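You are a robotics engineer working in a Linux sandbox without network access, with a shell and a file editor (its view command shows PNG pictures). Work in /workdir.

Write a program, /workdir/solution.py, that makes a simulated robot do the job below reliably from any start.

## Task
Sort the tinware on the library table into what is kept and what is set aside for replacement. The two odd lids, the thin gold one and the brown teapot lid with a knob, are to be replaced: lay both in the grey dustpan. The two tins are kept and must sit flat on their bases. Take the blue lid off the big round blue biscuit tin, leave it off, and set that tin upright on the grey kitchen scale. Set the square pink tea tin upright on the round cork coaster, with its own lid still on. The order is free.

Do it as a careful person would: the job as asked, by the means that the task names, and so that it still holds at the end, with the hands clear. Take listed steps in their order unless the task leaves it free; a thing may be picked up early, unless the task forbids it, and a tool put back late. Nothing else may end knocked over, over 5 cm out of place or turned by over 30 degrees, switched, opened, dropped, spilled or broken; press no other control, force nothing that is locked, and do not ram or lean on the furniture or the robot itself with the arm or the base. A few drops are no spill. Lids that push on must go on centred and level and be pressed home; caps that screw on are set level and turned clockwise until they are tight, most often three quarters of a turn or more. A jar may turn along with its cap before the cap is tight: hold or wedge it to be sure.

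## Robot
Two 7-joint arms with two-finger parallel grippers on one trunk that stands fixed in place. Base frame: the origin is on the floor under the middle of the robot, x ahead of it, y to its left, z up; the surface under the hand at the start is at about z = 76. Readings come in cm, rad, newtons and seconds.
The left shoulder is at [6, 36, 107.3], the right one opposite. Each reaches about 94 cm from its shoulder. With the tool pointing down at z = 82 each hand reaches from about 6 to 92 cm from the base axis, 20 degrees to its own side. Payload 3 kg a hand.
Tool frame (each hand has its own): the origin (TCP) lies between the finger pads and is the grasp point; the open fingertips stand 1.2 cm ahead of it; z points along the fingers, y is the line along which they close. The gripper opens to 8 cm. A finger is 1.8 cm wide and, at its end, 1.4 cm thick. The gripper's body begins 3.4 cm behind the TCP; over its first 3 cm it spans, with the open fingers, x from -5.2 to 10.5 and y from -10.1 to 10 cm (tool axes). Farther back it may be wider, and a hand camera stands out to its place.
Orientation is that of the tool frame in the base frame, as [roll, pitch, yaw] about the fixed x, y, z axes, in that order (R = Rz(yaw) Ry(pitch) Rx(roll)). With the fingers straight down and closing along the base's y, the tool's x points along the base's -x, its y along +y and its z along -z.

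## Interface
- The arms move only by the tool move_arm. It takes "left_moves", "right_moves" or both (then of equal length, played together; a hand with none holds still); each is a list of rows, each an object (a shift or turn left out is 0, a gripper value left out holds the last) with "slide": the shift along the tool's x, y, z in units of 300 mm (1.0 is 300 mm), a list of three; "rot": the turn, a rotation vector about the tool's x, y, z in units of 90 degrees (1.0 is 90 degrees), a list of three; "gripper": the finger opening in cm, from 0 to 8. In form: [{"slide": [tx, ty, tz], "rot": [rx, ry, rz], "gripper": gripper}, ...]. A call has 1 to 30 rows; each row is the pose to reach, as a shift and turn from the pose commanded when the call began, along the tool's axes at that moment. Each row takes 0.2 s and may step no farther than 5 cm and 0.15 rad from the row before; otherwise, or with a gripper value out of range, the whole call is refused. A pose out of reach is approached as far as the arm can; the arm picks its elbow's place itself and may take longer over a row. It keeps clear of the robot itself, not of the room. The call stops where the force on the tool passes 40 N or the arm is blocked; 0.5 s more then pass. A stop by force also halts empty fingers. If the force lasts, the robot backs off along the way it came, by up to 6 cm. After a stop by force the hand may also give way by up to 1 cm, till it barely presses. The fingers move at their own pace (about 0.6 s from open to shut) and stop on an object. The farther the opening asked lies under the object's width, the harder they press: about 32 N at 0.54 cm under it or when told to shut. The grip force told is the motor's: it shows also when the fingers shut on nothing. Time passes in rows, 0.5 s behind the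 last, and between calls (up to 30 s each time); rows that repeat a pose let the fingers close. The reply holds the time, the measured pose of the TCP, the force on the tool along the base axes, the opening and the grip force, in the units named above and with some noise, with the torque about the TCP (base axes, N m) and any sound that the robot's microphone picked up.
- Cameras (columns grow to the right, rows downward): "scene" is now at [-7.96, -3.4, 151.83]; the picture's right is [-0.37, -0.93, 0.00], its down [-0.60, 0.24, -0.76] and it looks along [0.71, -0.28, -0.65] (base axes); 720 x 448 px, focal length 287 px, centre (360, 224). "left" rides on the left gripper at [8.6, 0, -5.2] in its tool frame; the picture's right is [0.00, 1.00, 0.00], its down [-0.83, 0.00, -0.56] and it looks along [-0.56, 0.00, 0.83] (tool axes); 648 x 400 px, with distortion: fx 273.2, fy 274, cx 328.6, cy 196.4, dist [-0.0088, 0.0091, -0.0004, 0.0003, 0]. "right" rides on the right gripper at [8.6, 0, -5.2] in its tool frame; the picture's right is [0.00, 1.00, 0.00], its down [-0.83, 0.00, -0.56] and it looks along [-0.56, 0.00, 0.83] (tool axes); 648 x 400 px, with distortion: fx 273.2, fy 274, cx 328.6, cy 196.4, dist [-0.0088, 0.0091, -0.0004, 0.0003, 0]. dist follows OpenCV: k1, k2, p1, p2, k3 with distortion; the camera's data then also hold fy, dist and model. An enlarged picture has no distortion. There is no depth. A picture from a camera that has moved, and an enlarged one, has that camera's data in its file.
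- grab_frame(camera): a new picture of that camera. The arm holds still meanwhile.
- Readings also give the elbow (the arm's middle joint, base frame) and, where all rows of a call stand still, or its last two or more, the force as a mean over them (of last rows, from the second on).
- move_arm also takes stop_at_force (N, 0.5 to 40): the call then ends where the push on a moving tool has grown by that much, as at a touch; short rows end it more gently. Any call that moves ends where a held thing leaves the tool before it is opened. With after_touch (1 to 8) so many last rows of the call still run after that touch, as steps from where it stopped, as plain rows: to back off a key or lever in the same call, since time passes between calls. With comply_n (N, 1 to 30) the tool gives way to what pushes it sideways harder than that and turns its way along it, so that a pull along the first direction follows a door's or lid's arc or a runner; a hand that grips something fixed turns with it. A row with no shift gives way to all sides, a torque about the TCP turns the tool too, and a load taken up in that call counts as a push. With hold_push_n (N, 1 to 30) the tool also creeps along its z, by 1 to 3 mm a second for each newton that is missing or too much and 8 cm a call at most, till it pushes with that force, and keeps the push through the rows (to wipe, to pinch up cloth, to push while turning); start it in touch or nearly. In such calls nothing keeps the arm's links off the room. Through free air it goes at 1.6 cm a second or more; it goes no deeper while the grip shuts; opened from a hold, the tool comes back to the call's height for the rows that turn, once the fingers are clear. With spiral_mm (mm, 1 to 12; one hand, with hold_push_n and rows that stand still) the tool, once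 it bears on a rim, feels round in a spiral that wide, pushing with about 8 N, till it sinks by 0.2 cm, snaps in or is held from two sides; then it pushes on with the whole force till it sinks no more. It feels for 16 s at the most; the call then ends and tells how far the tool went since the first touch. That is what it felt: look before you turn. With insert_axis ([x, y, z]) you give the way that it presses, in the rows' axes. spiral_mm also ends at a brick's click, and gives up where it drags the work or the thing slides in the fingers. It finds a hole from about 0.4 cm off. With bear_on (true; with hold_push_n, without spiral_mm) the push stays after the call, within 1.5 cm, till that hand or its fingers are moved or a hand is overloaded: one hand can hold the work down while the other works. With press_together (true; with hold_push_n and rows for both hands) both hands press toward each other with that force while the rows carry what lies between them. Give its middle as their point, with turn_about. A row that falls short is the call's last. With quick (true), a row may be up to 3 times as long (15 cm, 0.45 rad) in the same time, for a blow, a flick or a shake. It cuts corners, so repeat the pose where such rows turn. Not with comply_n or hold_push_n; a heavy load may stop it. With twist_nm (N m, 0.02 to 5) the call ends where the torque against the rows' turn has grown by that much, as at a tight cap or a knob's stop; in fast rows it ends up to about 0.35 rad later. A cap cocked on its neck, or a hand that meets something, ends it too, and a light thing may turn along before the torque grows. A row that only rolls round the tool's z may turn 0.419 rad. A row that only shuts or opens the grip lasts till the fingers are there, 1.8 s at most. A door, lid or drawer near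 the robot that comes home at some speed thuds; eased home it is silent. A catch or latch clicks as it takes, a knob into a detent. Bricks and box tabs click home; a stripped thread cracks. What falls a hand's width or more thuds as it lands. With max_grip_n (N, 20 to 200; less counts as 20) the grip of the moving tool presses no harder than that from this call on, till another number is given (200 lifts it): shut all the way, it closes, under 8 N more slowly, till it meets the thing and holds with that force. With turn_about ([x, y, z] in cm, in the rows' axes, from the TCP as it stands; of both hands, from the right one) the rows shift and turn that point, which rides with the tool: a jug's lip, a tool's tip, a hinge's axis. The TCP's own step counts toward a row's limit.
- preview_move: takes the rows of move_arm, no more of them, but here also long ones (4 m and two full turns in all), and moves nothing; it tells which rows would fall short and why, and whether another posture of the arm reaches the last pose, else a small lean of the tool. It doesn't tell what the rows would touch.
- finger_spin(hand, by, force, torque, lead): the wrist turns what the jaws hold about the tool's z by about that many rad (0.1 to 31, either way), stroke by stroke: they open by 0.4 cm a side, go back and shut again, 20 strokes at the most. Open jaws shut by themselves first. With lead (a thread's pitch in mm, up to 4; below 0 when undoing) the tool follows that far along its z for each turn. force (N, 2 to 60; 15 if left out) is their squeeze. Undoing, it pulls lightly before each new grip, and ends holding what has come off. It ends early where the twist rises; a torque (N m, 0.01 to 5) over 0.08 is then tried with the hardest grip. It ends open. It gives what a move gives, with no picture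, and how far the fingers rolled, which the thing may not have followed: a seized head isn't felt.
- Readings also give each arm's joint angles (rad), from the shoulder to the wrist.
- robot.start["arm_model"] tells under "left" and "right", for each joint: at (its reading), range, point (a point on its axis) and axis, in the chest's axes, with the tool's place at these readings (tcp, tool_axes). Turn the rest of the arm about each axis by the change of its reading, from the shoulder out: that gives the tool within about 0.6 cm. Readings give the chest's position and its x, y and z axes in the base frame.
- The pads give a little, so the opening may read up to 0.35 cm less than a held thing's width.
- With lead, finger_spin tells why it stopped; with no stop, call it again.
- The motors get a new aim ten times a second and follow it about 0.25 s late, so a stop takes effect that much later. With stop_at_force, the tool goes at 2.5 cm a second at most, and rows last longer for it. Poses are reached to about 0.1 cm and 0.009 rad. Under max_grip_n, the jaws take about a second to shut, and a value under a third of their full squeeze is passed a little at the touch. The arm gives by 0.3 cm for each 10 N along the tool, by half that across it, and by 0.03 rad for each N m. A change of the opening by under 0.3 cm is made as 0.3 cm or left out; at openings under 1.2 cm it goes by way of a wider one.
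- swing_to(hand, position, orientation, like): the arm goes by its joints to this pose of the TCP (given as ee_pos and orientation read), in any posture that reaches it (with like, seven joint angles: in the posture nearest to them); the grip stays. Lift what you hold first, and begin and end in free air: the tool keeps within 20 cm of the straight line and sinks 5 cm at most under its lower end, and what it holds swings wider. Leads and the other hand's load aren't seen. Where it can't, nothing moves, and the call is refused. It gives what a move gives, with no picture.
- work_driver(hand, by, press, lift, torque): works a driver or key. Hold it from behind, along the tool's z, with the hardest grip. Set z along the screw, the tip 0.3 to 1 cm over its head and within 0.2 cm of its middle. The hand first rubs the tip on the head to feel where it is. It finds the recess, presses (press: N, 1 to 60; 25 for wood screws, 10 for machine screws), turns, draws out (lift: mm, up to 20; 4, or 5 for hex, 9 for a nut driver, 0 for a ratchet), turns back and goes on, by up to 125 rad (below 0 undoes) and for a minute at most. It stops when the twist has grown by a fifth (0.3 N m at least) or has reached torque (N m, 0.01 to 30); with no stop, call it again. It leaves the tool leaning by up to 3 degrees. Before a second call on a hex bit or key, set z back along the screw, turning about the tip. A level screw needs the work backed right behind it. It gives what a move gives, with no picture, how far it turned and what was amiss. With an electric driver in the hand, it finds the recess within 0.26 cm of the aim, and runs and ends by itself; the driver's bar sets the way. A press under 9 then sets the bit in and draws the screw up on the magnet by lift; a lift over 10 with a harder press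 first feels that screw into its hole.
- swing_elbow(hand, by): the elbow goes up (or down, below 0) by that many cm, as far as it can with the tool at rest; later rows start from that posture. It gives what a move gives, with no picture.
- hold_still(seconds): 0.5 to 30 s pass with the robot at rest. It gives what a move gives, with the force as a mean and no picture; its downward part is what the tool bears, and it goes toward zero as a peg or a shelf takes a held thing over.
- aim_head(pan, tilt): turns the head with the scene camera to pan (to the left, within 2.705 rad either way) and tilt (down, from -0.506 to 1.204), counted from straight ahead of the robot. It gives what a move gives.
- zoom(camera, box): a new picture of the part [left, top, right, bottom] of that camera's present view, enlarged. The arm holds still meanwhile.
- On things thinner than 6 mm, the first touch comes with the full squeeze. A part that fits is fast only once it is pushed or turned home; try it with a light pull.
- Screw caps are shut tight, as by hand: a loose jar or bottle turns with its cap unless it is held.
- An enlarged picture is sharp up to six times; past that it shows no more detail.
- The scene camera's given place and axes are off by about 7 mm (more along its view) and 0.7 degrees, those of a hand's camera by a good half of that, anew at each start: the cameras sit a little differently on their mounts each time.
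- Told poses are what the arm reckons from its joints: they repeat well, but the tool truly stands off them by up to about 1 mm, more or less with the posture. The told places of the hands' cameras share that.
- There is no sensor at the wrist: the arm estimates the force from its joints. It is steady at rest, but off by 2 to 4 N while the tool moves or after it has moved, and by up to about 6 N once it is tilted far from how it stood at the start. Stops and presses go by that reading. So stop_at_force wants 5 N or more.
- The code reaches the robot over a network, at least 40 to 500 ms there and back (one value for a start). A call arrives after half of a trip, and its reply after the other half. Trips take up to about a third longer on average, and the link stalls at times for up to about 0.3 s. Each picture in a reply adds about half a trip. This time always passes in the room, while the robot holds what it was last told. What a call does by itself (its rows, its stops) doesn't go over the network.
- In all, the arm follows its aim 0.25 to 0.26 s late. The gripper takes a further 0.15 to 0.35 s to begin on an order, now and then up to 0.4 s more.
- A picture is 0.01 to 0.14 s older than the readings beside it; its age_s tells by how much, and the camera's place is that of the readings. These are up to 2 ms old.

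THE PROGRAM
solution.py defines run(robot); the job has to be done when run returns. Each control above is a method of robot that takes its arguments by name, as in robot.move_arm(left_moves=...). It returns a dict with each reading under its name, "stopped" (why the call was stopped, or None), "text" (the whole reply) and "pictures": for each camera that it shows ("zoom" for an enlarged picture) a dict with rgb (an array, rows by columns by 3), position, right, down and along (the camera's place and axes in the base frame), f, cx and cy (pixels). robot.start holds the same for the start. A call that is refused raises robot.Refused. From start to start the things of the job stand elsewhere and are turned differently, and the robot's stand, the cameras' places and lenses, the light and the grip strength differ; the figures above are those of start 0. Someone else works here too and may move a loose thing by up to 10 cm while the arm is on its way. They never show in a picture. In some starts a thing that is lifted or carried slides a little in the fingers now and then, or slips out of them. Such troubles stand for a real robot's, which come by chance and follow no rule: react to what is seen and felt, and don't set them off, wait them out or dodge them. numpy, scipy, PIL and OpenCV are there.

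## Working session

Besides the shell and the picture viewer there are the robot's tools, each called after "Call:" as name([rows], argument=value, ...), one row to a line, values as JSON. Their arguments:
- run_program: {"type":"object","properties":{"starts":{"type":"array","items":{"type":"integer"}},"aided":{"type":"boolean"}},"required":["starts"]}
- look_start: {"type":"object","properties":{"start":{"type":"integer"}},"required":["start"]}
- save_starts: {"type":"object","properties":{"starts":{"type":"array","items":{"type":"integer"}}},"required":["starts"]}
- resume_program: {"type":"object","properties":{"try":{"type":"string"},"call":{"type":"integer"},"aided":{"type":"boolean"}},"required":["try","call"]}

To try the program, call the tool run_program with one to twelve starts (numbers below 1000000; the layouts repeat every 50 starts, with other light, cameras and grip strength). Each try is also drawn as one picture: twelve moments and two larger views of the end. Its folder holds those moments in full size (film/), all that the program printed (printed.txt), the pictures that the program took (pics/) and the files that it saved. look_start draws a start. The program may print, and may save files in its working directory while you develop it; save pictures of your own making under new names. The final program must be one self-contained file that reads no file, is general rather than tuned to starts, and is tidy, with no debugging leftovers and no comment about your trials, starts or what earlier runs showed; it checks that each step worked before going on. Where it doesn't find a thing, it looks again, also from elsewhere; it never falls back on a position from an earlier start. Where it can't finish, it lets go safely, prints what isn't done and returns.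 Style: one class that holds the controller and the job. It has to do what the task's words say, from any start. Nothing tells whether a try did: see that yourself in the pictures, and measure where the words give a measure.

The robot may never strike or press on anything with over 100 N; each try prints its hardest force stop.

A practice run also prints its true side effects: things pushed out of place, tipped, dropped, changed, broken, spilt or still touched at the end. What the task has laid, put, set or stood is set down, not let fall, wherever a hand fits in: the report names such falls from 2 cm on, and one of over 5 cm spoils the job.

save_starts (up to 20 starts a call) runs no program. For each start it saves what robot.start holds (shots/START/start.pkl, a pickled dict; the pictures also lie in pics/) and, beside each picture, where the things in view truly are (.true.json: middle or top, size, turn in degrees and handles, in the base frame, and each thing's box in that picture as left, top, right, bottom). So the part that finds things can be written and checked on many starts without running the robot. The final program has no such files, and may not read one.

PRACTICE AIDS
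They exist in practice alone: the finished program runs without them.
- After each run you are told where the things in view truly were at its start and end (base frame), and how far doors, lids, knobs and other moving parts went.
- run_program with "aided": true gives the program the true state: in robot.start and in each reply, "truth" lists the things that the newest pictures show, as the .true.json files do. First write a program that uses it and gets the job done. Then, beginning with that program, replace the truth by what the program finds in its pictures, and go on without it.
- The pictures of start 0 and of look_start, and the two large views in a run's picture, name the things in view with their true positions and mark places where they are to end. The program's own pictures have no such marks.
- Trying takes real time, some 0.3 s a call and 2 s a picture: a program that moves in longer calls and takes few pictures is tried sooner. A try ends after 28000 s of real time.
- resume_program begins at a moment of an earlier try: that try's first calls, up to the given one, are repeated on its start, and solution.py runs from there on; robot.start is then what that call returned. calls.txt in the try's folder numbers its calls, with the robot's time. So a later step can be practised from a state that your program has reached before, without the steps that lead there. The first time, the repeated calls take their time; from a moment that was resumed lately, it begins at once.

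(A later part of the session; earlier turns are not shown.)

Call:
run_program(starts=[0,1,2,4,5,6], aided=true)

```text
start 0: the program ran to its end; ended at 204 s after 146 calls; force stops 0; side effects: none; picture: runs/010_start0/film.png
truly, at the start (base frame, cm): wax tin lid middle [45.2, 19.0, 85.2], turned -90.0 degrees; dustpan top [34.3, -40.7, 76.5], turned 92.0 degrees; teapot lid middle [56.7, -12.4, 78.0], turned 160.0 degrees; biscuit tin middle [52.0, 20.0, 80.2], turned -90.0 degrees; kitchen scale pan top [84.8, 9.0, 77.8], turned -90.0 degrees; tea tin middle [37.2, -18.1, 81.6], turned 97.0 degrees; coaster middle [53.8, 0.7, 76.3], turned 81.0 degrees; lid middle [52.0, 20.0, 84.8], turned -90.0 degrees; mug middle [64.0, -26.0, 80.7], turned -70.0 degrees; kettle lid middle [87.4, -25.6, 97.5], turned to -0.0 degrees (shut 0.0, open 82.0); mug middle [69.0, -40.0, 80.7], turned -120.0 degrees; kettle switch middle [76.7, -28.1, 79.8], turned to 0.0 degrees (shut 0.0, open 14.0); lid middle [37.2, -18.1, 86.7], turned 97.0 degrees; teaspoon middle [54.0, -37.0, 76.7], turned -85.0 degrees; kettle middle [86.7, -28.3, 87.4], turned -105.0 degrees; milk jug middle [80.0, -11.0, 81.0], turned 90.0 degrees
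truly, at the end (base frame, cm): wax tin lid middle [29.4, -40.2, 76.8], turned -92.0 degrees; dustpan top [34.3, -40.7, 76.5], turned 92.0 degrees; teapot lid middle [39.2, -40.1, 78.4], turned 175.0 degrees; biscuit tin middle [84.3, 8.4, 82.0], turned -94.0 degrees; tea tin middle [53.8, 0.7, 82.2], turned 135.0 degrees; coaster middle [53.8, 0.7, 76.3], turned 81.0 degrees; lid middle [46.0, 44.0, 77.7], turned -91.0 degrees; dustpan middle [34.4, -44.5, 79.2], turned 92.0 degrees; teaspoon middle [54.0, -37.0, 76.7], turned -85.0 degrees; book middle [61.0, -58.0, 77.5], turned -179.0 degrees; book middle [62.0, 66.0, 77.5], turned 38.0 degrees; water jug middle [63.0, -79.0, 86.5], turned 70.0 degrees; mug middle [69.0, -40.0, 80.7], turned -120.0 degrees
truly, parts that move: kettle lid turns from 0 (shut) to 82 (open) degrees: -0 at the start, -0 to -0 on the way, -0 at the end; kettle switch turns from 0 (shut) to 14 (open) degrees: 0 at the start, 0 to 0 on the way, 0 at the end; kitchen scale tare button slides from 0 (shut) to 2 (open) mm: -0 at the start, -0 to -0 on the way, -0 at the end; middle table drawer slides from 0 (shut) to 281 (open) mm: 0 at the start, 0 to 0 on the way, 0 at the end; right table drawer slides from 0 (shut) to 281 (open) mm: 0 at the start, 0 to 0 on the way, 0 at the end; left table drawer slides from 0 (shut) to 281 (open) mm: 0 at the start, 0 to 0 on the way, 0 at the end
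.11]
  after [84.3, 8.4, 82.0] 0 rel [ 0.77 -9.52 16.92] w 3.19 0.0 Fz -0.9 [0.27, 0.13, 0.03]
tea 0 t 164.8 call 116
  plan tea 0.61 left 0 0 -1.45 -0.79 [53.8, 0.7, 76.6] -1 -1 every row is in reach
  route bend 0 top 1.8
  held tea 7.37 32.1 -0.4 [37.2, -18.1, 82.9] 0 rel [0.01 0.01 2.97] w 7.37 32.0 Fz -2.3 [-0.13, -0.15, -0.04]
  mid [47.3, -6.5, 83.6] 0 rel [-0.01 -0.05  2.96] w 7.37 32.3 Fz -2.9 [0.12, -0.14, 0.0]
  over [53.8, 0.7, 83.6] 0 rel [0.04 0.06 2.9 ] w 7.37 32.0 Fz -3.1 [0.2, -0.07, -0.06]
  down -0.05 [53.8, 0.7, 82.3] 0 rel [ 0.04 -0.03  2.95] w 7.37 31.9 Fz -1.2 [0.13, -0.12, 0.1]
  after [53.8, 0.7, 82.2] 0 rel [-6.43 -0.03 18.05] w 8.01 0.0 Fz -1.9 [0.06, 0.15, -0.1]
.
.
.
.
.
.
.
.
.
.
.
.
.
.
.
.
.
.
.
.
.
.
.
.
.
.
.
.
.
.
.
.
.
.
.
.
.
.
.
.
.
.
.
.
.
.
.
.
.
.
.
.
.
.
.
.
.
.
.
.
.
.
.
.
.
.
.
.
.
.
.
.
.
.
.
.
.
.
.
.
.
.
.
.
.
.
.
.
.
.
.
.
.
.
.
.
.
.
.
.
.
.
.
.
.
.
.
.
.
.
.
.
.
.
.
.
.
.
.
.
.
.
.
.
.
.
.
.
.
.
.
.
.
.
.
.
.
.
.
.
.
.
.
.
.
.
.
.
.
.
.
.
.
.
.
.
.
.
.
.
.
.
.
.
.
.
.
.
.
.
.
.
.
.
.
.
.
.
.
.
.
.
.
.
.
.
.
.
.
.
.
.
.
.
.
.
.
.
.
.
.
.
.
.
.
.
.
.
.
.
.
.
.
.
.
.
.
.
.
.
.
.
.
.
.
.
.
.
.
.
.
.
.
.
.
.
.
.
.
.
.
.
.
.
.
.
.
.
.
.
.
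.
.
.
.
.
.
.
.
.
.
.
.
.
.
.
.
.
.
.
.
.
.
.
.
.
.
.
.
.
.
.
.
.
.
.
.
.
.
.
.
.
.
.
.
.
.
.
.
.
.
.
.
.
.
.
.
.
.
.
.
.
.
.
.
.
.
.
.
.
.
.
.
.
.
.
.
.
.
.
.
.
.
.
.
.
.
.
.
.
.
.
.
.
.
.
.
.
.
.
.
.
.
.
.
.
.
.
.
.
.
.
.
.
.
.
.
.
.
.
.
.
.
.
.
.
.
.
.
.
.
.
.
.
.
.
.
.
.
.
.
.
.
.
.
.
.
.
.
.
.
.
.
.
.
.
.
.
.
.
.
.
.
.
.
.
.
.
.
.
.
.
.
.
.
.
.
.
.
.
.
.
.
.
.
.
.
.
.
.
.
.
.
.
.
.
.
.
.
.
.
.
.
.
.
.
.
.
.
.
.
.
.
.
.
.
.
.
.
.
.
.
.
.
.
.
.
.
.
.
.
.
.
.
.
.
.
.
.
.
.
.
.
.
.
.
.
.
.
.
.
.
.
.
.
.
.
.
.
.
.
.
.
.
.
.
.
.
.
.
.
.
.
.
.
.
.
.
.
.
.
.
.
.
.
.
.
.
.
.
.
.
.
.
.
.
.
.
.
.
.
.
.
.
.
.
.
.
.
.
.
.
.
.
.
.
.
.
.
.
.
.
.
.
.
.
.
.
.
.
.
.
.
.
.
.
.
.
.
.
.
.
.
.
.
.
.
.
.
.
.
.
.
.
.
.
.
.
.
.
.
.
.
.
.
.
.
.
.
.
.
.
.
.
.
.
.
.
.
.
.
.
.
.
.
.
.
.
.
.
.
.
.
.
.
.
.
.
.
.
.
.
.
.
.
.
.
.
.
.
.
.
.
.
.
.
.
.
.
.
.
.
.
.
.
.
.
.
.
.
.
.
.
.
.
.
.
.
.
.
.
.
.
.
.
.
.
.
.
.
.
.
.
.
.
.
.
.
.
.
.
.
.
.
.
.
.
.
.
.
.
.
.
.
.
.
.
.
.
.
.
.
.
.
.
.
.
.
.
.
.
.
.
.
.
.
.
.
.
.
.
.
.
.
.
.
.
.
.
.
.
.
.
.
.
.
.
.
.
.
.
.
.
.
.
.
.
.
.
.
.
.
.
.
.
.
.
.
.
.
.
.
.
.
.
.
.
.
.
.
.
.
.
.
.
.
.
.
.
.
.
.
.
.
.
.
.
.
.
.
.
.
.
.
.
.
.
.
.
.
.
.
.
.
.
.
.
.
.
.
.
.
.
.
.
.
.
.
.
.
.
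.
.
.
.
.
.
.
.
.
.
.
.
.
.
.
.
.
.
.
.
.
.
.
.
.
.
.
.
.
.
.
.
.
.
.
.
.
.
.
.
.
.
.
.
.
.
.
.
.

start 1: the program ran to its end; ended at 202 s after 145 calls; force stops 0; side effects: none; picture: runs/010_start1/film.png
truly, at the start (base frame, cm): wax tin lid middle [50.2, 19.0, 85.2], turned -90.0 degrees; dustpan top [39.8, -36.6, 76.5], turned 96.0 degrees; teapot lid middle [64.6, -11.6, 78.0], turned -113.0 degrees; biscuit tin middle [57.0, 20.0, 80.2], turned -90.0 degrees; kitchen scale pan top [89.8, 9.0, 77.8], turned -90.0 degrees; tea tin middle [34.2, 12.1, 81.6], turned 64.0 degrees; coaster middle [59.8, 2.0, 76.3], turned -77.0 degrees; mug middle [69.0, -26.0, 80.7], turned -70.0 degrees; teaspoon middle [59.0, -37.0, 76.7], turned -85.0 degrees; lid middle [57.0, 20.0, 84.8], turned -90.0 degrees; mug middle [74.0, -40.0, 80.7], turned -120.0 degrees; kettle switch middle [81.7, -28.1, 79.8], turned to 0.0 degrees (shut 0.0, open 14.0); dustpan middle [40.2, -40.4, 79.2], turned 96.0 degrees; kettle lid middle [92.4, -25.6, 97.5], turned to -0.0 degrees (shut 0.0, open 82.0); milk jug middle [85.0, -11.0, 81.0], turned 90.0 degrees; kettle middle [91.6, -28.3, 87.4], turned -105.0 degrees
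truly, at the end (base frame, cm): wax tin lid middle [34.8, -36.6, 76.8], turned -105.0 degrees; dustpan top [39.8, -36.6, 76.5], turned 96.0 degrees; teapot lid middle [44.6, -35.6, 78.4], turned -98.0 degrees; biscuit tin middle [89.3, 8.5, 82.0], turned -94.0 degrees; tea tin middle [59.8, 2.0, 82.2], turned 60.0 degrees; coaster middle [59.8, 2.0, 76.3], turned -77.0 degrees; lid middle [51.0, 44.0, 77.7], turned -90.0 degrees; dustpan middle [40.2, -40.4, 79.2], turned 96.0 degrees; teaspoon middle [59.0, -37.0, 76.7], turned -85.0 degrees; book middle [66.0, -58.0, 77.5], turned -179.0 degrees
truly, parts that move: kettle switch turns from 0 (shut) to 14 (open) degrees: 0 at the start, 0 to 0 on the way, 0 at the end; kettle lid turns from 0 (shut) to 82 (open) degrees: -0 at the start, -0 to -0 on the way, -0 at the end; kitchen scale tare button slides from 0 (shut) to 2 (open) mm: -0 at the start, -0 to -0 on the way, -0 at the end; middle table drawer slides from 0 (shut) to 281 (open) mm: 0 at the start, 0 to 0 on the way, 0 at the end; right table drawer slides from 0 (shut) to 281 (open) mm: 0 at the start, 0 to 0 on the way, 0 at the end; left table drawer slides from 0 (shut) to 281 (open) mm: 0 at the start, 0 to 0 on the way, 0 at the end
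d would fall short: row 2, 3, 4 (row 2: the arm would meet the other arm; short by 2.4 cm and 0.035 rad; anothe
  plan tea 0.69 left 0 0 -0.45 -0.52 [59.8, 2.0, 76.6] 1 -1 every row is in reach
  route bend 0 top 1.8
  held tea 7.36 38.7 0.3 [34.2, 12.2, 82.8] 0 rel [-0.02  0.05  3.01] w 7.36 39.2 Fz -3.0 [-0.16, 0.08, -0.07]
  mid [50.7, 5.6, 83.5] 0 rel [-0.01 -0.02  2.94] w 7.36 39.3 Fz -2.5 [-0.06, -0.12, 0.01]
  over [59.8, 1.9, 83.5] 0 rel [-0.   -0.1   2.99] w 7.36 38.3 Fz -2.0 [0.11, -0.16, 0.09]
  down -0.06 [59.8, 2.0, 82.3] 0 rel [ 0.01 -0.04  2.94] w 7.36 39.3 Fz -2.0 [0.07, -0.01, -0.11]
  after [59.8, 2.0, 82.2] 0 rel [-6.43  0.07 18.04] w 8.01 0.2 Fz 0.1 [-0.08, -0.1, -0.03]
.
.
.
.
.
.
.
.
.
.
.
.
.
.
.
.
.
.
.
.
.
.
.
.
.
.
.
.
.
.
.
.
.
.
.
.
.
.
.
.
.
.
.
.
.
.
.
.
.
.
.
.
.
.
.
.
.
.
.
.
.
.
.
.
.
.
.
.
.
.
.
.
.
.
.
.
.
.
.
.
.
.
.
.
.
.
.
.
.
.
.
.
.
.
.
.
.
.
.
.
.
.
.
.
.
.
.
.
.
.
.
.
.
.
.
.
.
.
.
.
.
.
.
.
.
.
.
.
.
.
.
.
.
.
.
.
.
.
.
.
.
.
.
.
.
.
.
.
.
.
.
.
.
.
.
.
.
.
.
.
.
.
.
.
.
.
.
.
.
.
.
.
.
.
.
.
.
.
.
.
.
.
.
.
.
.
.
.
.
.
.
.
.
.
.
.
.
.
.
.
.
.
.
.
.
.
.
.
.
.
.
.
.
.
.
.
.
.
.
.
.
.
.
.
.
.
.
.
.
.
.
.
.
.
.
.
.
.
.
.
.
.
.
.
.
.
.
.
.
.
.
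.
.
.
.
.
.
.
.
.
.
.
.
.
.
.
.
.
.
.
.
.
.
.
.
.
.
.
.
.
.
.
.
.
.
.
.
.
.
.
.
.
.
.
.
.
.
.
.
.
.
.
.
.
.
.
.
.
.
.
.
.
.
.
.
.
.
.
.
.
.
.
.
.
.
.
.
.
.
.
.
.
.
.
.
.
.
.
.
.
.
.
.
.
.
.
.
.
.
.
.
.
.
.
.
.
.
.
.
.
.
.
.
.
.
.
.
.
.
.
.
.
.
.
.
.
.
.
.
.
.
.
.
.
.
.
.
.
.
.
.
.
.
.
.
.
.
.
.
.
.
.
.
.
.
.
.
.
.
.
.
.
.
.
.
.
.
.
.
.
.
.
.
.
.
.
.
.
.
.
.
.
.
.
.
.
.
.
.
.
.
.
.
.
.
.
.
.
.
.
.
.
.
.
.
.
.
.
.
.
.
.
.
.
.
.
.
.
.
.
.
.
.
.
.
.
.
.
.
.
.
.
.
.
.
.
.
.
.
.
.
.
.
.
.
.
.
.
.
.
.
.
.
.
.
.
.
.
.
.
.
.
.
.
.
.
.
.
.
.
.
.
.
.
.
.
.
.
.
.
.
.
.
.
.
.
.
.
.
.
.
.
.
.
.
.
.
.
.
.
.
.
.
.
.
.
.
.
.
.
.
.
.
.
.
.
.
.
.
.
.
.
.
.
.
.
.
.
.
.
.
.
.
.
.
.
.
.
.
.
.
.
.
.
.
.
.
.
.
.
.
.
.
.
.
.
.
.
.
.
.
.
.
.
.
.
.
.
.
.
.
.
.
.
.
.
.
.
.
.
.
.
.
.
.
.
.
.
.
.
.
.
.
.
.
.
.
.
.
.
.
.
.
.
.
.
.
.
.
.
.
.
.
.
.
.
.
.
.
.
.
.
.
.
.
.
.
.
.
.
.
.
.
.
.
.
.
.
.
.
.
.
.
.
.
.
.
.
.
.
.
.
.
.
.
.
.
.
.
.
.
.
.
.
.
.
.
.
.
.
.
.
.
.
.
.
.
.
.
.
.
.
.
.
.
.
.
.
.
.
.
.
.
.
.
.
.
.
.
.
.
.
.
.
.
.
.
.
.
.
.
.
.
.
.
.
.
.
.
.
.
.
.
.
.
.
.
.
.
.
.
.
.
.
.
.
.
.
.
.
.
.
.
.
.
.
.
.
.
.
.
.
.
.
.
.
.
.
.
.
.
.
.
.
.
.
.
.
.
.
.
.
.
.
.
.
.
.
.
.
.
.
.
.
.
.
.
.
.
.
.
.
.
.
.
.
.
.
.
.
.
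.
.
.
.
.
.
.
.
.
.
.
.
.
.
.
.
.
.
.
.
.
.
.
.
.
.
.
.
.
.
.
.
.
.
.
.
.
.
.
.
.
.
.
.
.
.
.
.
.

start 2: the program ran to its end; ended at 270 s after 145 calls; force stops 0; side effects: none; picture: runs/010_start2/film.png
truly, at the start (base frame, cm): wax tin lid middle [50.2, 9.0, 85.2], turned -90.0 degrees; dustpan top [42.0, -37.0, 76.5], turned -90.0 degrees; teapot lid middle [68.9, -19.7, 78.0], turned 111.0 degrees; biscuit tin middle [57.0, 10.0, 80.2], turned -90.0 degrees; kitchen scale pan top [89.8, -1.0, 77.8], turned -90.0 degrees; tea tin middle [36.5, 7.3, 81.6], turned -162.0 degrees; coaster middle [65.1, -7.2, 76.3], turned -179.0 degrees; lid middle [57.0, 10.0, 84.8], turned -90.0 degrees; mug middle [69.0, -36.0, 80.7], turned -70.0 degrees; lid middle [36.5, 7.3, 86.7], turned -162.0 degrees; kettle lid middle [92.4, -35.6, 97.5], turned to -0.0 degrees (shut 0.0, open 82.0); mug middle [74.0, -50.0, 80.7], turned -120.0 degrees; teaspoon middle [59.0, -47.0, 76.7], turned -85.0 degrees; kettle switch middle [81.7, -38.1, 79.8], turned to 0.0 degrees (shut 0.0, open 14.0); dustpan middle [42.0, -33.2, 79.2], turned -90.0 degrees; milk jug middle [85.0, -21.0, 81.0], turned 90.0 degrees
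truly, at the end (base frame, cm): wax tin lid middle [37.2, -37.6, 76.8], turned -91.0 degrees; dustpan top [42.0, -37.0, 76.5], turned -90.0 degrees; teapot lid middle [47.0, -37.5, 78.4], turned 84.0 degrees; biscuit tin middle [88.1, 0.0, 82.0], turned -94.0 degrees; kitchen scale pan top [89.8, -1.0, 77.8], turned -90.0 degrees; tea tin middle [65.1, -7.2, 82.2], turned -135.0 degrees; coaster middle [65.1, -7.2, 76.3], turned -179.0 degrees; dustpan middle [42.0, -33.2, 79.2], turned -90.0 degrees; teaspoon middle [59.0, -47.0, 76.7], turned -85.0 degrees; lid middle [51.1, 34.0, 77.7], turned -90.0 degrees; book middle [67.0, 56.0, 77.5], turned 38.0 degrees; mug middle [69.0, -36.0, 80.7], turned -70.0 degrees
truly, parts that move: kettle lid turns from 0 (shut) to 82 (open) degrees: -0 at the start, -0 to -0 on the way, -0 at the end; kettle switch turns from 0 (shut) to 14 (open) degrees: 0 at the start, 0 to 0 on the way, 0 at the end; kitchen scale tare button slides from 0 (shut) to 2 (open) mm: -0 at the start, -0 to -0 on the way, -0 at the end; middle table drawer slides from 0 (shut) to 281 (open) mm: 0 at the start, 0 to 0 on the way, 0 at the end; right table drawer slides from 0 (shut) to 281 (open) mm: 0 at the start, 0 to 0 on the way, 0 at the end; left table drawer slides from 0 (shut) to 281 (open) mm: 0 at the start, 0 to 0 on the way, 0 at the end
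 -1.26 -0.79 [65.1, -7.2, 76.6] -1 -1 every row is in reach
   stop left [14.9  12.55 -6.9  -1.47  0.  ] None w 3.19 call 117
   stop left [43.38 -1.87 -1.42 -0.84  0.  ] None w 8.0 call 119
  route bend 0 top 1.8
  held tea 7.37 32.4 -1.9 [36.5, 7.3, 82.9] 0 rel [ 0.05 -0.02  2.83] w 7.37 32.1 Fz -4.5 [-0.1, -0.16, -0.05]
  mid [54.4, -1.8, 83.6] 0 rel [-0.01  0.01  2.9 ] w 7.37 31.4 Fz -2.6 [-0.21, -0.14, -0.02]
  over [65.1, -7.2, 83.6] 0 rel [ 0.06 -0.01  2.9 ] w 7.37 32.0 Fz -0.7 [0.01, -0.27, -0.04]
  down -0.14 [65.1, -7.2, 82.3] 0 rel [0.06 0.01 2.86] w 7.37 31.5 Fz -0.2 [-0.02, -0.38, -0.11]
  after [65.1, -7.2, 82.2] 0 rel [-6.37  0.08 18.  ] w 8.0 0.2 Fz 0.3 [-0.05, -0.34, 0.04]
.
.
.
.
.
.
.
.
.
.
.
.
.
.
.
.
.
.
.
.
.
.
.
.
.
.
.
.
.
.
.
.
.
.
.
.
.
.
.
.
.
.
.
.
.
.
.
.
.
.
.
.
.
.
.
.
.
.
.
.
.
.
.
.
.
.
.
.
.
.
.
.
.
.
.
.
.
.
.
.
.
.
.
.
.
.
.
.
.
.
.
.
.
.
.
.
.
.
.
.
.
.
.
.
.
.
.
.
.
.
.
.
.
.
.
.
.
.
.
.
.
.
.
.
.
.
.
.
.
.
.
.
.
.
.
.
.
.
.
.
.
.
.
.
.
.
.
.
.
.
.
.
.
.
.
.
.
.
.
.
.
.
.
.
.
.
.
.
.
.
.
.
.
.
.
.
.
.
.
.
.
.
.
.
.
.
.
.
.
.
.
.
.
.
.
.
.
.
.
.
.
.
.
.
.
.
.
.
.
.
.
.
.
.
.
.
.
.
.
.
.
.
.
.
.
.
.
.
.
.
.
.
.
.
.
.
.
.
.
.
.
.
.
.
.
.
.
.
.
.
.
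.
.
.
.
.
.
.
.
.
.
.
.
.
.
.
.
.
.
.
.
.
.
.
.
.
.
.
.
.
.
.
.
.
.
.
.
.
.
.
.
.
.
.
.
.
.
.
.
.
.
.
.
.
.
.
.
.
.
.
.
.
.
.
.
.
.
.
.
.
.
.
.
.
.
.
.
.
.
.
.
.
.
.
.
.
.
.
.
.
.
.
.
.
.
.
.
.
.
.
.
.
.
.
.
.
.
.
.
.
.
.
.
.
.
.
.
.
.
.
.
.
.
.
.
.
.
.
.
.
.
.
.
.
.
.
.
.
.
.
.
.
.
.
.
.
.
.
.
.
.
.
.
.
.
.
.
.
.
.
.
.
.
.
.
.
.
.
.
.
.
.
.
.
.
.
.
.
.
.
.
.
.
.
.
.
.
.
.
.
.
.
.
.
.
.
.
.
.
.
.
.
.
.
.
.
.
.
.
.
.
.
.
.
.
.
.
.
.
.
.
.
.
.
.
.
.
.
.
.
.
.
.
.
.
.
.
.
.
.
.
.
.
.
.
.
.
.
.
.
.
.
.
.
.
.
.
.
.
.
.
.
.
.
.
.
.
.
.
.
.
.
.
.
.
.
.
.
.
.
.
.
.
.
.
.
.
.
.
.
.
.
.
.
.
.
.
.
.
.
.
.
.
.
.
.
.
.
.
.
.
.
.
.
.
.
.
.
.
.
.
.
.
.
.
.
.
.
.
.
.
.
.
.
.
.
.
.
.
.
.
.
.
.
.
.
.
.
.
.
.
.
.
.
.
.
.
.
.
.
.
.
.
.
.
.
.
.
.
.
.
.
.
.
.
.
.
.
.
.
.
.
.
.
.
.
.
.
.
.
.
.
.
.
.
.
.
.
.
.
.
.
.
.
.
.
.
.
.
.
.
.
.
.
.
.
.
.
.
.
.
.
.
.
.
.
.
.
.
.
.
.
.
.
.
.
.
.
.
.
.
.
.
.
.
.
.
.
.
.
.
.
.
.
.
.
.
.
.
.
.
.
.
.
.
.
.
.
.
.
.
.
.
.
.
.
.
.
.
.
.
.
.
.
.
.
.
.
.
.
.
.
.
.
.
.
.
.
.
.
.
.
.
.
.
.
.
.
.
.
.
.
.
.
.
.
.
.
.
.
.
.
.
.
.
.
.
.
.
.
.
.
.
.
.
.
.
.
.
.
.
.
.
.
.
.
.
.
.
.
.
.
.
.
.
.
.
.
.
.
.
.
.
.
.
.
.
.
.
.
.
.
.
.
.
.
.
.
.
.
.
.
.
.
.
.
.
.
.
.
.
.
.
.
.
.
.
.
.
.
.
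.
.
.
.
.
.
.
.
.
.
.
.
.
.
.
.
.
.
.
.
.
.
.
.
.
.
.
.
.
.
.
.
.
.
.
.
.
.
.
.
.
.
.
.
.
.
.
.
.

start 4: the program ran to its end; ended at 200 s after 144 calls; force stops 0; side effects: none; picture: runs/010_start4/film.png
truly, at the start (base frame, cm): wax tin lid middle [50.2, 19.0, 85.2], turned -90.0 degrees; dustpan top [42.0, -27.0, 76.5], turned -90.0 degrees; teapot lid middle [66.6, -12.5, 78.0], turned 109.0 degrees; biscuit tin middle [57.0, 20.0, 80.2], turned -90.0 degrees; kitchen scale pan top [89.8, 9.0, 77.8], turned -90.0 degrees; tea tin middle [42.4, 4.4, 81.6], turned -89.0 degrees; coaster middle [65.5, 1.5, 76.3], turned 9.0 degrees; lid middle [57.0, 20.0, 84.8], turned -90.0 degrees; lid middle [42.4, 4.4, 86.7], turned -89.0 degrees; mug middle [69.0, -26.0, 80.7], turned -70.0 degrees; kettle lid middle [92.4, -25.6, 97.5], turned to -0.0 degrees (shut 0.0, open 82.0); kettle switch middle [81.7, -28.1, 79.8], turned to 0.0 degrees (shut 0.0, open 14.0); milk jug middle [85.0, -11.0, 81.0], turned 90.0 degrees; dustpan middle [42.0, -23.2, 79.2], turned -90.0 degrees; mug middle [74.0, -40.0, 80.7], turned -120.0 degrees; teaspoon middle [59.0, -37.0, 76.7], turned -85.0 degrees
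truly, at the end (base frame, cm): wax tin lid middle [37.1, -27.5, 76.8], turned -90.0 degrees; dustpan top [42.0, -27.0, 76.5], turned -90.0 degrees; teapot lid middle [46.9, -27.5, 78.4], turned 139.0 degrees; biscuit tin middle [89.4, 8.4, 82.0], turned -94.0 degrees; tea tin middle [65.5, 1.5, 82.2], turned -120.0 degrees; coaster middle [65.5, 1.5, 76.3], turned 9.0 degrees; lid middle [51.0, 44.0, 77.7], turned -90.0 degrees; teaspoon middle [59.0, -37.0, 76.7], turned -85.0 degrees; book middle [66.0, -58.0, 77.5], turned -179.0 degrees; dustpan middle [42.0, -23.2, 79.2], turned -90.0 degrees; book middle [67.0, 66.0, 77.5], turned 38.0 degrees
truly, parts that move: kettle lid turns from 0 (shut) to 82 (open) degrees: -0 at the start, -0 to -0 on the way, -0 at the end; kettle switch turns from 0 (shut) to 14 (open) degrees: 0 at the start, 0 to 0 on the way, 0 at the end; middle table drawer slides from 0 (shut) to 281 (open) mm: 0 at the start, 0 to 0 on the way, 0 at the end; kitchen scale tare button slides from 0 (shut) to 2 (open) mm: -0 at the start, -0 to -0 on the way, -0 at the end; right table drawer slides from 0 (shut) to 281 (open) mm: 0 at the start, 0 to 0 on the way, 0 at the end; left table drawer slides from 0 (shut) to 281 (open) mm: 0 at the start, 0 to 0 on the way, 0 at the end
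, 0.28, -0.13]
  after [89.4, 8.4, 82.0] 0 rel [ 0.73 -9.48 16.91] w 3.2 0.1 Fz -0.6 [0.2, 0.12, 0.05]
tea 0 t 160.3 call 114
  plan tea 0.69 left 0 0 0.02 -0.52 [65.5, 1.5, 76.6] -1 -1 every row is in reach
  route bend 0 top 1.8
  held tea 7.37 32.6 -1.2 [42.4, 4.4, 82.9] 0 rel [-0.03 -0.03  2.97] w 7.37 31.9 Fz -4.2 [0.15, 0.06, 0.16]
  mid [55.9, 2.8, 83.5] 0 rel [-0.02  0.07  3.02] w 7.37 32.2 Fz -3.7 [0.04, 0.1, 0.04]
  over [65.5, 1.6, 83.6] 0 rel [0.04 0.03 3.01] w 7.37 31.4 Fz -3.1 [0.04, -0.16, 0.14]
  down -0.02 [65.5, 1.6, 82.3] 0 rel [0.04 0.03 2.98] w 7.37 32.4 Fz -2.8 [0.11, -0.12, 0.03]
  after [65.5, 1.5, 82.2] 0 rel [-6.42 -0.09 18.1 ] w 8.0 0.0 Fz -2.5 [0.23, -0.12, 0.0]
.
.
.
.
.
.
.
.
.
.
.
.
.
.
.
.
.
.
.
.
.
.
.
.
.
.
.
.
.
.
.
.
.
.
.
.
.
.
.
.
.
.
.
.
.
.
.
.
.
.
.
.
.
.
.
.
.
.
.
.
.
.
.
.
.
.
.
.
.
.
.
.
.
.
.
.
.
.
.
.
.
.
.
.
.
.
.
.
.
.
.
.
.
.
.
.
.
.
.
.
.
.
.
.
.
.
.
.
.
.
.
.
.
.
.
.
.
.
.
.
.
.
.
.
.
.
.
.
.
.
.
.
.
.
.
.
.
.
.
.
.
.
.
.
.
.
.
.
.
.
.
.
.
.
.
.
.
.
.
.
.
.
.
.
.
.
.
.
.
.
.
.
.
.
.
.
.
.
.
.
.
.
.
.
.
.
.
.
.
.
.
.
.
.
.
.
.
.
.
.
.
.
.
.
.
.
.
.
.
.
.
.
.
.
.
.
.
.
.
.
.
.
.
.
.
.
.
.
.
.
.
.
.
.
.
.
.
.
.
.
.
.
.
.
.
.
.
.
.
.
.
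.
.
.
.
.
.
.
.
.
.
.
.
.
.
.
.
.
.
.
.
.
.
.
.
.
.
.
.
.
.
.
.
.
.
.
.
.
.
.
.
.
.
.
.
.
.
.
.
.
.
.
.
.
.
.
.
.
.
.
.
.
.
.
.
.
.
.
.
.
.
.
.
.
.
.
.
.
.
.
.
.
.
.
.
.
.
.
.
.
.
.
.
.
.
.
.
.
.
.
.
.
.
.
.
.
.
.
.
.
.
.
.
.
.
.
.
.
.
.
.
.
.
.
.
.
.
.
.
.
.
.
.
.
.
.
.
.
.
.
.
.
.
.
.
.
.
.
.
.
.
.
.
.
.
.
.
.
.
.
.
.
.
.
.
.
.
.
.
.
.
.
.
.
.
.
.
.
.
.
.
.
.
.
.
.
.
.
.
.
.
.
.
.
.
.
.
.
.
.
.
.
.
.
.
.
.
.
.
.
.
.
.
.
.
.
.
.
.
.
.
.
.
.
.
.
.
.
.
.
.
.
.
.
.
.
.
.
.
.
.
.
.
.
.
.
.
.
.
.
.
.
.
.
.
.
.
.
.
.
.
.
.
.
.
.
.
.
.
.
.
.
.
.
.
.
.
.
.
.
.
.
.
.
.
.
.
.
.
.
.
.
.
.
.
.
.
.
.
.
.
.
.
.
.
.
.
.
.
.
.
.
.
.
.
.
.
.
.
.
.
.
.
.
.
.
.
.
.
.
.
.
.
.
.
.
.
.
.
.
.
.
.
.
.
.
.
.
.
.
.
.
.
.
.
.
.
.
.
.
.
.
.
.
.
.
.
.
.
.
.
.
.
.
.
.
.
.
.
.
.
.
.
.
.
.
.
.
.
.
.
.
.
.
.
.
.
.
.
.
.
.
.
.
.
.
.
.
.
.
.
.
.
.
.
.
.
.
.
.
.
.
.
.
.
.
.
.
.
.
.
.
.
.
.
.
.
.
.
.
.
.
.
.
.
.
.
.
.
.
.
.
.
.
.
.
.
.
.
.
.
.
.
.
.
.
.
.
.
.
.
.
.
.
.
.
.
.
.
.
.
.
.
.
.
.
.
.
.
.
.
.
.
.
.
.
.
.
.
.
.
.
.
.
.
.
.
.
.
.
.
.
.
.
.
.
.
.
.
.
.
.
.
.
.
.
.
.
.
.
.
.
.
.
.
.
.
.
.
.
.
.
.
.
.
.
.
.
.
.
.
.
.
.
.
.
.
.
.
.
.
.
.
.
.
.
.
.
.
.
.
.
.
.
.
.
.
.
.
.
.
.
.
.
.
.
.
.
.
.
.
.
.
.
.
.
.
.
.
.
.
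.
.
.
.
.
.
.
.
.
.
.
.
.
.
.
.
.
.
.
.
.
.
.
.
.
.
.
.
.
.
.
.
.
.
.
.
.
.
.
.
.
.
.
.
.
.
.
.
.

start 5: the program ran to its end; ended at 227 s after 167 calls; force stops 0; side effects: none; picture: runs/010_start5/film.png
truly, at the start (base frame, cm): wax tin lid middle [45.2, 19.0, 85.2], turned -90.0 degrees; dustpan top [36.5, -24.1, 76.5], turned -93.0 degrees; teapot lid middle [60.7, -12.0, 78.0], turned 19.0 degrees; biscuit tin middle [52.0, 20.0, 80.2], turned -90.0 degrees; kitchen scale pan top [84.8, 9.0, 77.8], turned -90.0 degrees; tea tin middle [32.9, 14.3, 81.6], turned 27.0 degrees; coaster middle [60.6, -0.1, 76.3], turned 93.0 degrees; kettle lid middle [87.4, -25.6, 97.5], turned to -0.0 degrees (shut 0.0, open 82.0); mug middle [64.0, -26.0, 80.7], turned -70.0 degrees; milk jug middle [80.0, -11.0, 81.0], turned 90.0 degrees; kettle switch middle [76.7, -28.1, 79.8], turned to 0.0 degrees (shut 0.0, open 14.0); kettle middle [86.6, -28.3, 87.4], turned -105.0 degrees; lid middle [52.0, 20.0, 84.8], turned -90.0 degrees; mug middle [69.0, -40.0, 80.7], turned -120.0 degrees; kitchen scale tare button middle [74.4, 3.5, 77.9], slid to -0.0 (shut 0.0, open 0.2); kettle base middle [87.5, -25.3, 77.1], turned -105.0 degrees
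truly, at the end (base frame, cm): wax tin lid middle [31.5, -24.2, 76.8], turned -89.0 degrees; dustpan top [36.5, -24.1, 76.5], turned -93.0 degrees; teapot lid middle [41.4, -24.9, 78.4], turned 45.0 degrees; biscuit tin middle [84.2, 8.1, 82.0], turned -67.0 degrees; tea tin middle [60.5, 0.0, 82.2], turned 45.0 degrees; coaster middle [60.6, -0.1, 76.3], turned 93.0 degrees; lid middle [46.1, 44.0, 77.7], turned -90.0 degrees; teaspoon middle [54.0, -37.0, 76.7], turned -85.0 degrees; book middle [61.0, -58.0, 77.5], turned -179.0 degrees; book middle [62.0, 66.0, 77.5], turned 38.0 degrees; mug middle [69.0, -40.0, 80.7], turned -120.0 degrees; water jug middle [63.0, -79.0, 86.5], turned 70.0 degrees
truly, parts that move: kettle lid turns from 0 (shut) to 82 (open) degrees: -0 at the start, -0 to -0 on the way, -0 at the end; kettle switch turns from 0 (shut) to 14 (open) degrees: 0 at the start, 0 to 0 on the way, 0 at the end; kitchen scale tare button slides from 0 (shut) to 2 (open) mm: -0 at the start, -0 to -0 on the way, -0 at the end; middle table drawer slides from 0 (shut) to 281 (open) mm: 0 at the start, 0 to 0 on the way, 0 at the end; right table drawer slides from 0 (shut) to 281 (open) mm: 0 at the start, 0 to 0 on the way, 0 at the end; left table drawer slides from 0 (shut) to 281 (open) mm: 0 at the start, 0 to 0 on the way, 0 at the end
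t hand would fall short: row 2, 3 (row 2: the arm would meet the other arm; short by 3.1 cm and 0.017 rad; no clear 
  plan tea 1.64 left 0 0 -1.1 -0.79 [60.6, -0.1, 76.6] 1 -1 every row is in reach
  route bend 0 top 1.8
  held tea 7.36 41.1 0.1 [32.9, 14.3, 82.9] 0 rel [0.03 0.02 2.92] w 7.36 41.0 Fz -4.5 [0.18, 0.1, -0.2]
  mid [50.1, 5.3, 83.6] 0 rel [ 0.12 -0.01  2.96] w 7.36 41.3 Fz -3.5 [0.22, -0.04, -0.21]
  over [60.5, -0.1, 83.6] 0 rel [ 0.11 -0.01  2.93] w 7.36 40.8 Fz -2.0 [0.14, -0.07, -0.05]
  down -0.08 [60.5, -0.1, 82.3] 0 rel [ 0.09 -0.06  2.92] w 7.36 41.0 Fz -2.5 [0.17, 0.05, 0.17]
  after [60.5, 0.0, 82.2] 0 rel [-6.22 -0.05 18.03] w 8.0 0.0 Fz -0.5 [0.11, -0.08, -0.08]
.
.
.
.
.
.
.
.
.
.
.
.
.
.
.
.
.
.
.
.
.
.
.
.
.
.
.
.
.
.
.
.
.
.
.
.
.
.
.
.
.
.
.
.
.
.
.
.
.
.
.
.
.
.
.
.
.
.
.
.
.
.
.
.
.
.
.
.
.
.
.
.
.
.
.
.
.
.
.
.
.
.
.
.
.
.
.
.
.
.
.
.
.
.
.
.
.
.
.
.
.
.
.
.
.
.
.
.
.
.
.
.
.
.
.
.
.
.
.
.
.
.
.
.
.
.
.
.
.
.
.
.
.
.
.
.
.
.
.
.
.
.
.
.
.
.
.
.
.
.
.
.
.
.
.
.
.
.
.
.
.
.
.
.
.
.
.
.
.
.
.
.
.
.
.
.
.
.
.
.
.
.
.
.
.
.
.
.
.
.
.
.
.
.
.
.
.
.
.
.
.
.
.
.
.
.
.
.
.
.
.
.
.
.
.
.
.
.
.
.
.
.
.
.
.
.
.
.
.
.
.
.
.
.
.
.
.
.
.
.
.
.
.
.
.
.
.
.
.
.
.
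.
.
.
.
.
.
.
.
.
.
.
.
.
.
.
.
.
.
.
.
.
.
.
.
.
.
.
.
.
.
.
.
.
.
.
.
.
.
.
.
.
.
.
.
.
.
.
.
.
.
.
.
.
.
.
.
.
.
.
.
.
.
.
.
.
.
.
.
.
.
.
.
.
.
.
.
.
.
.
.
.
.
.
.
.
.
.
.
.
.
.
.
.
.
.
.
.
.
.
.
.
.
.
.
.
.
.
.
.
.
.
.
.
.
.
.
.
.
.
.
.
.
.
.
.
.
.
.
.
.
.
.
.
.
.
.
.
.
.
.
.
.
.
.
.
.
.
.
.
.
.
.
.
.
.
.
.
.
.
.
.
.
.
.
.
.
.
.
.
.
.
.
.
.
.
.
.
.
.
.
.
.
.
.
.
.
.
.
.
.
.
.
.
.
.
.
.
.
.
.
.
.
.
.
.
.
.
.
.
.
.
.
.
.
.
.
.
.
.
.
.
.
.
.
.
.
.
.
.
.
.
.
.
.
.
.
.
.
.
.
.
.
.
.
.
.
.
.
.
.
.
.
.
.
.
.
.
.
.
.
.
.
.
.
.
.
.
.
.
.
.
.
.
.
.
.
.
.
.
.
.
.
.
.
.
.
.
.
.
.
.
.
.
.
.
.
.
.
.
.
.
.
.
.
.
.
.
.
.
.
.
.
.
.
.
.
.
.
.
.
.
.
.
.
.
.
.
.
.
.
.
.
.
.
.
.
.
.
.
.
.
.
.
.
.
.
.
.
.
.
.
.
.
.
.
.
.
.
.
.
.
.
.
.
.
.
.
.
.
.
.
.
.
.
.
.
.
.
.
.
.
.
.
.
.
.
.
.
.
.
.
.
.
.
.
.
.
.
.
.
.
.
.
.
.
.
.
.
.
.
.
.
.
.
.
.
.
.
.
.
.
.
.
.
.
.
.
.
.
.
.
.
.
.
.
.
.
.
.
.
.
.
.
.
.
.
.
.
.
.
.
.
.
.
.
.
.
.
.
.
.
.
.
.
.
.
.
.
.
.
.
.
.
.
.
.
.
.
.
.
.
.
.
.
.
.
.
.
.
.
.
.
.
.
.
.
.
.
.
.
.
.
.
.
.
.
.
.
.
.
.
.
.
.
.
.
.
.
.
.
.
.
.
.
.
.
.
.
.
.
.
.
.
.
.
.
.
.
.
.
.
.
.
.
.
.
.
.
.
.
.
.
.
.
.
.
.
.
.
.
.
.
.
.
.
.
.
.
.
.
.
.
.
.
.
.
.
.
.
.
.
.
.
.
.
.
.
.
.
.
.
.
.
.
.
.
.
.
.
.
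.
.
.
.
.
.
.
.
.
.
.
.
.
.
.
.
.
.
.
.
.
.
.
.
.
.
.
.
.
.
.
.
.
.
.
.
.
.
.
.
.
.
.
.
.
.
.
.
.

start 6: the program ran to its end; ended at 217 s after 143 calls; force stops 0; side effects: none; picture: runs/010_start6/film.png
truly, at the start (base frame, cm): wax tin lid middle [40.2, 19.0, 85.2], turned -90.0 degrees; dustpan top [32.0, -27.0, 76.5], turned -90.0 degrees; teapot lid middle [53.0, -12.0, 78.0], turned -90.0 degrees; biscuit tin middle [47.0, 20.0, 80.2], turned -90.0 degrees; kitchen scale pan top [79.8, 9.0, 77.8], turned -90.0 degrees; tea tin middle [33.8, 1.9, 81.6], turned 67.0 degrees; coaster middle [48.2, 1.8, 76.3], turned 71.0 degrees; mug middle [59.0, -26.0, 80.7], turned -70.0 degrees; lid middle [47.0, 20.0, 84.8], turned -90.0 degrees; lid middle [33.8, 1.9, 86.7], turned 67.0 degrees; dustpan middle [32.0, -23.2, 79.2], turned -90.0 degrees; kettle lid middle [82.4, -25.6, 97.5], turned to -0.0 degrees (shut 0.0, open 82.0); teaspoon middle [49.0, -37.0, 76.7], turned -85.0 degrees; kettle switch middle [71.7, -28.1, 79.8], turned to 0.0 degrees (shut 0.0, open 14.0); mug middle [64.0, -40.0, 80.7], turned -120.0 degrees; milk jug middle [75.0, -11.0, 81.0], turned 90.0 degrees
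truly, at the end (base frame, cm): wax tin lid middle [27.1, -27.6, 76.8], turned -89.0 degrees; dustpan top [32.0, -27.0, 76.5], turned -90.0 degrees; teapot lid middle [36.9, -27.5, 78.4], turned -75.0 degrees; biscuit tin middle [80.0, 9.3, 82.0], turned -88.0 degrees; kitchen scale pan top [79.8, 9.0, 77.8], turned -90.0 degrees; tea tin middle [48.2, 1.8, 82.2], turned 45.0 degrees; coaster middle [48.2, 1.8, 76.3], turned 71.0 degrees; lid middle [41.0, 44.0, 77.7], turned -90.0 degrees; book middle [56.0, -58.0, 77.5], turned -179.0 degrees; teaspoon middle [49.0, -37.0, 76.7], turned -85.0 degrees; book middle [57.0, 66.0, 77.5], turned 38.0 degrees; mug middle [64.0, -40.0, 80.7], turned -120.0 degrees; water jug middle [58.0, -79.0, 86.5], turned 70.0 degrees; dustpan middle [32.0, -23.2, 79.2], turned -90.0 degrees; mug middle [59.0, -26.0, 80.7], turned -70.0 degrees
truly, parts that move: kettle lid turns from 0 (shut) to 82 (open) degrees: -0 at the start, -0 to -0 on the way, -0 at the end; kettle switch turns from 0 (shut) to 14 (open) degrees: 0 at the start, 0 to 0 on the way, 0 at the end; kitchen scale tare button slides from 0 (shut) to 2 (open) mm: -0 at the start, -0 to -0 on the way, -0 at the end; middle table drawer slides from 0 (shut) to 281 (open) mm: 0 at the start, 0 to 0 on the way, 0 at the end; left table drawer slides from 0 (shut) to 281 (open) mm: 0 at the start, 0 to 0 on the way, 0 at the end
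.17]
  after [80.0, 9.3, 82.0] 0 rel [-0.35 -9.44 16.97] w 3.2 0.1 Fz -1.2 [-0.04, -0.28, -0.07]
tea 0 t 173.7 call 112
  plan tea 0.34 right 0 0 1.17 0.79 [48.2, 1.8, 76.6] -1 -1 every row is in reach
  route bend 0 top 1.8
  held tea 7.37 40.2 1.8 [33.8, 1.9, 82.9] 0 rel [0.02 0.   2.95] w 7.37 39.9 Fz -1.2 [-0.08, -0.16, -0.06]
  mid [42.8, 1.8, 83.5] 0 rel [0.   0.02 2.96] w 7.37 40.1 Fz -1.5 [-0.19, -0.05, -0.04]
  over [48.2, 1.7, 83.6] 0 rel [ 0.05 -0.02  2.86] w 7.37 40.3 Fz -1.3 [-0.21, -0.11, -0.03]
  down -0.1 [48.2, 1.8, 82.3] 0 rel [0.   0.01 2.9 ] w 7.37 40.1 Fz -2.7 [-0.1, -0.25, -0.04]
  after [48.2, 1.8, 82.2] 0 rel [-6.41  0.1  17.96] w 8.0 0.0 Fz 1.2 [-0.09, 0.04, -0.15]
.
.
.
.
.
.
.
.
.
.
.
.
.
.
.
.
.
.
.
.
.
.
.
.
.
.
.
.
.
.
.
.
.
.
.
.
.
.
.
.
.
.
.
.
.
.
.
.
.
.
.
.
.
.
.
.
.
.
.
.
.
.
.
.
.
.
.
.
.
.
.
.
.
.
.
.
.
.
.
.
.
.
.
.
.
.
.
.
.
.
.
.
.
.
.
.
.
.
.
.
.
.
.
.
.
.
.
.
.
.
.
.
.
.
.
.
.
.
.
.
.
.
.
.
.
.
.
.
.
.
.
.
.
.
.
.
.
.
.
.
.
.
.
.
.
.
.
.
.
.
.
.
.
.
.
.
.
.
.
.
.
.
.
.
.
.
.
.
.
.
.
.
.
.
.
.
.
.
.
.
.
.
.
.
.
.
.
.
.
.
.
.
.
.
.
.
.
.
.
.
.
.
.
.
.
.
.
.
.
.
.
.
.
.
.
.
.
.
.
.
.
.
.
.
.
.
.
.
.
.
.
.
.
.
.
.
.
.
.
.
.
.
.
.
.
.
.
.
.
.
.
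.
.
.
.
.
.
.
.
.
.
.
.
.
.
.
.
.
.
.
.
.
.
.
.
.
.
.
.
.
.
.
.
.
.
.
.
.
.
.
.
.
.
.
.
.
.
.
.
.
.
.
.
.
.
.
.
.
.
.
.
.
.
.
.
.
.
.
.
.
.
.
.
.
.
.
.
.
.
.
.
.
.
.
.
.
.
.
.
.
.
.
.
.
.
.
.
.
.
.
.
.
.
.
.
.
.
.
.
.
.
.
.
.
.
.
.
.
.
.
.
.
.
.
.
.
.
.
.
.
.
.
.
.
.
.
.
.
.
.
.
.
.
.
.
.
.
.
.
.
.
.
.
.
.
.
.
.
.
.
.
.
.
.
.
.
.
.
.
.
.
.
.
.
.
.
.
.
.
.
.
.
.
.
.
.
.
.
.
.
.
.
.
.
.
.
.
.
.
.
.
.
.
.
.
.
.
.
.
.
.
.
.
.
.
.
.
.
.
.
.
.
.
.
.
.
.
.
.
.
.
.
.
.
.
.
.
.
.
.
.
.
.
.
.
.
.
.
.
.
.
.
.
.
.
.
.
.
.
.
.
.
.
.
.
.
.
.
.
.
.
.
.
.
.
.
.
.
.
.
.
.
.
.
.
.
.
.
.
.
.
.
.
.
.
.
.
.
.
.
.
.
.
.
.
.
.
.
.
.
.
.
.
.
.
.
.
.
.
.
.
.
.
.
.
.
.
.
.
.
.
.
.
.
.
.
.
.
.
.
.
.
.
.
.
.
.
.
.
.
.
.
.
.
.
.
.
.
.
.
.
.
.
.
.
.
.
.
.
.
.
.
.
.
.
.
.
.
.
.
.
.
.
.
.
.
.
.
.
.
.
.
.
.
.
.
.
.
.
.
.
.
.
.
.
.
.
.
.
.
.
.
.
.
.
.
.
.
.
.
.
.
.
.
.
.
.
.
.
.
.
.
.
.
.
.
.
.
.
.
.
.
.
.
.
.
.
.
.
.
.
.
.
.
.
.
.
.
.
.
.
.
.
.
.
.
.
.
.
.
.
.
.
.
.
.
.
.
.
.
.
.
.
.
.
.
.
.
.
.
.
.
.
.
.
.
.
.
.
.
.
.
.
.
.
.
.
.
.
.
.
.
.
.
.
.
.
.
.
.
.
.
.
.
.
.
.
.
.
.
.
.
.
.
.
.
.
.
.
.
.
.
.
.
.
.
.
.
.
.
.
.
.
.
.
.
.
.
.
.
.
.
.
.
.
.
.
.
.
.
.
.
.
.
.
.
.
.
.
.
.
.
.
.
.
.
.
.
.
.
.
.
.
.
.
.
.
.
.
.
.
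.
.
.
.
.
.
.
.
.
.
.
.
.
.
.
.
.
.
.
.
.
.
.
.
.
.
.
.
.
.
.
.
.
.
.
.
.
.
.
.
.
.
.
.
.
.
.
.
.
```

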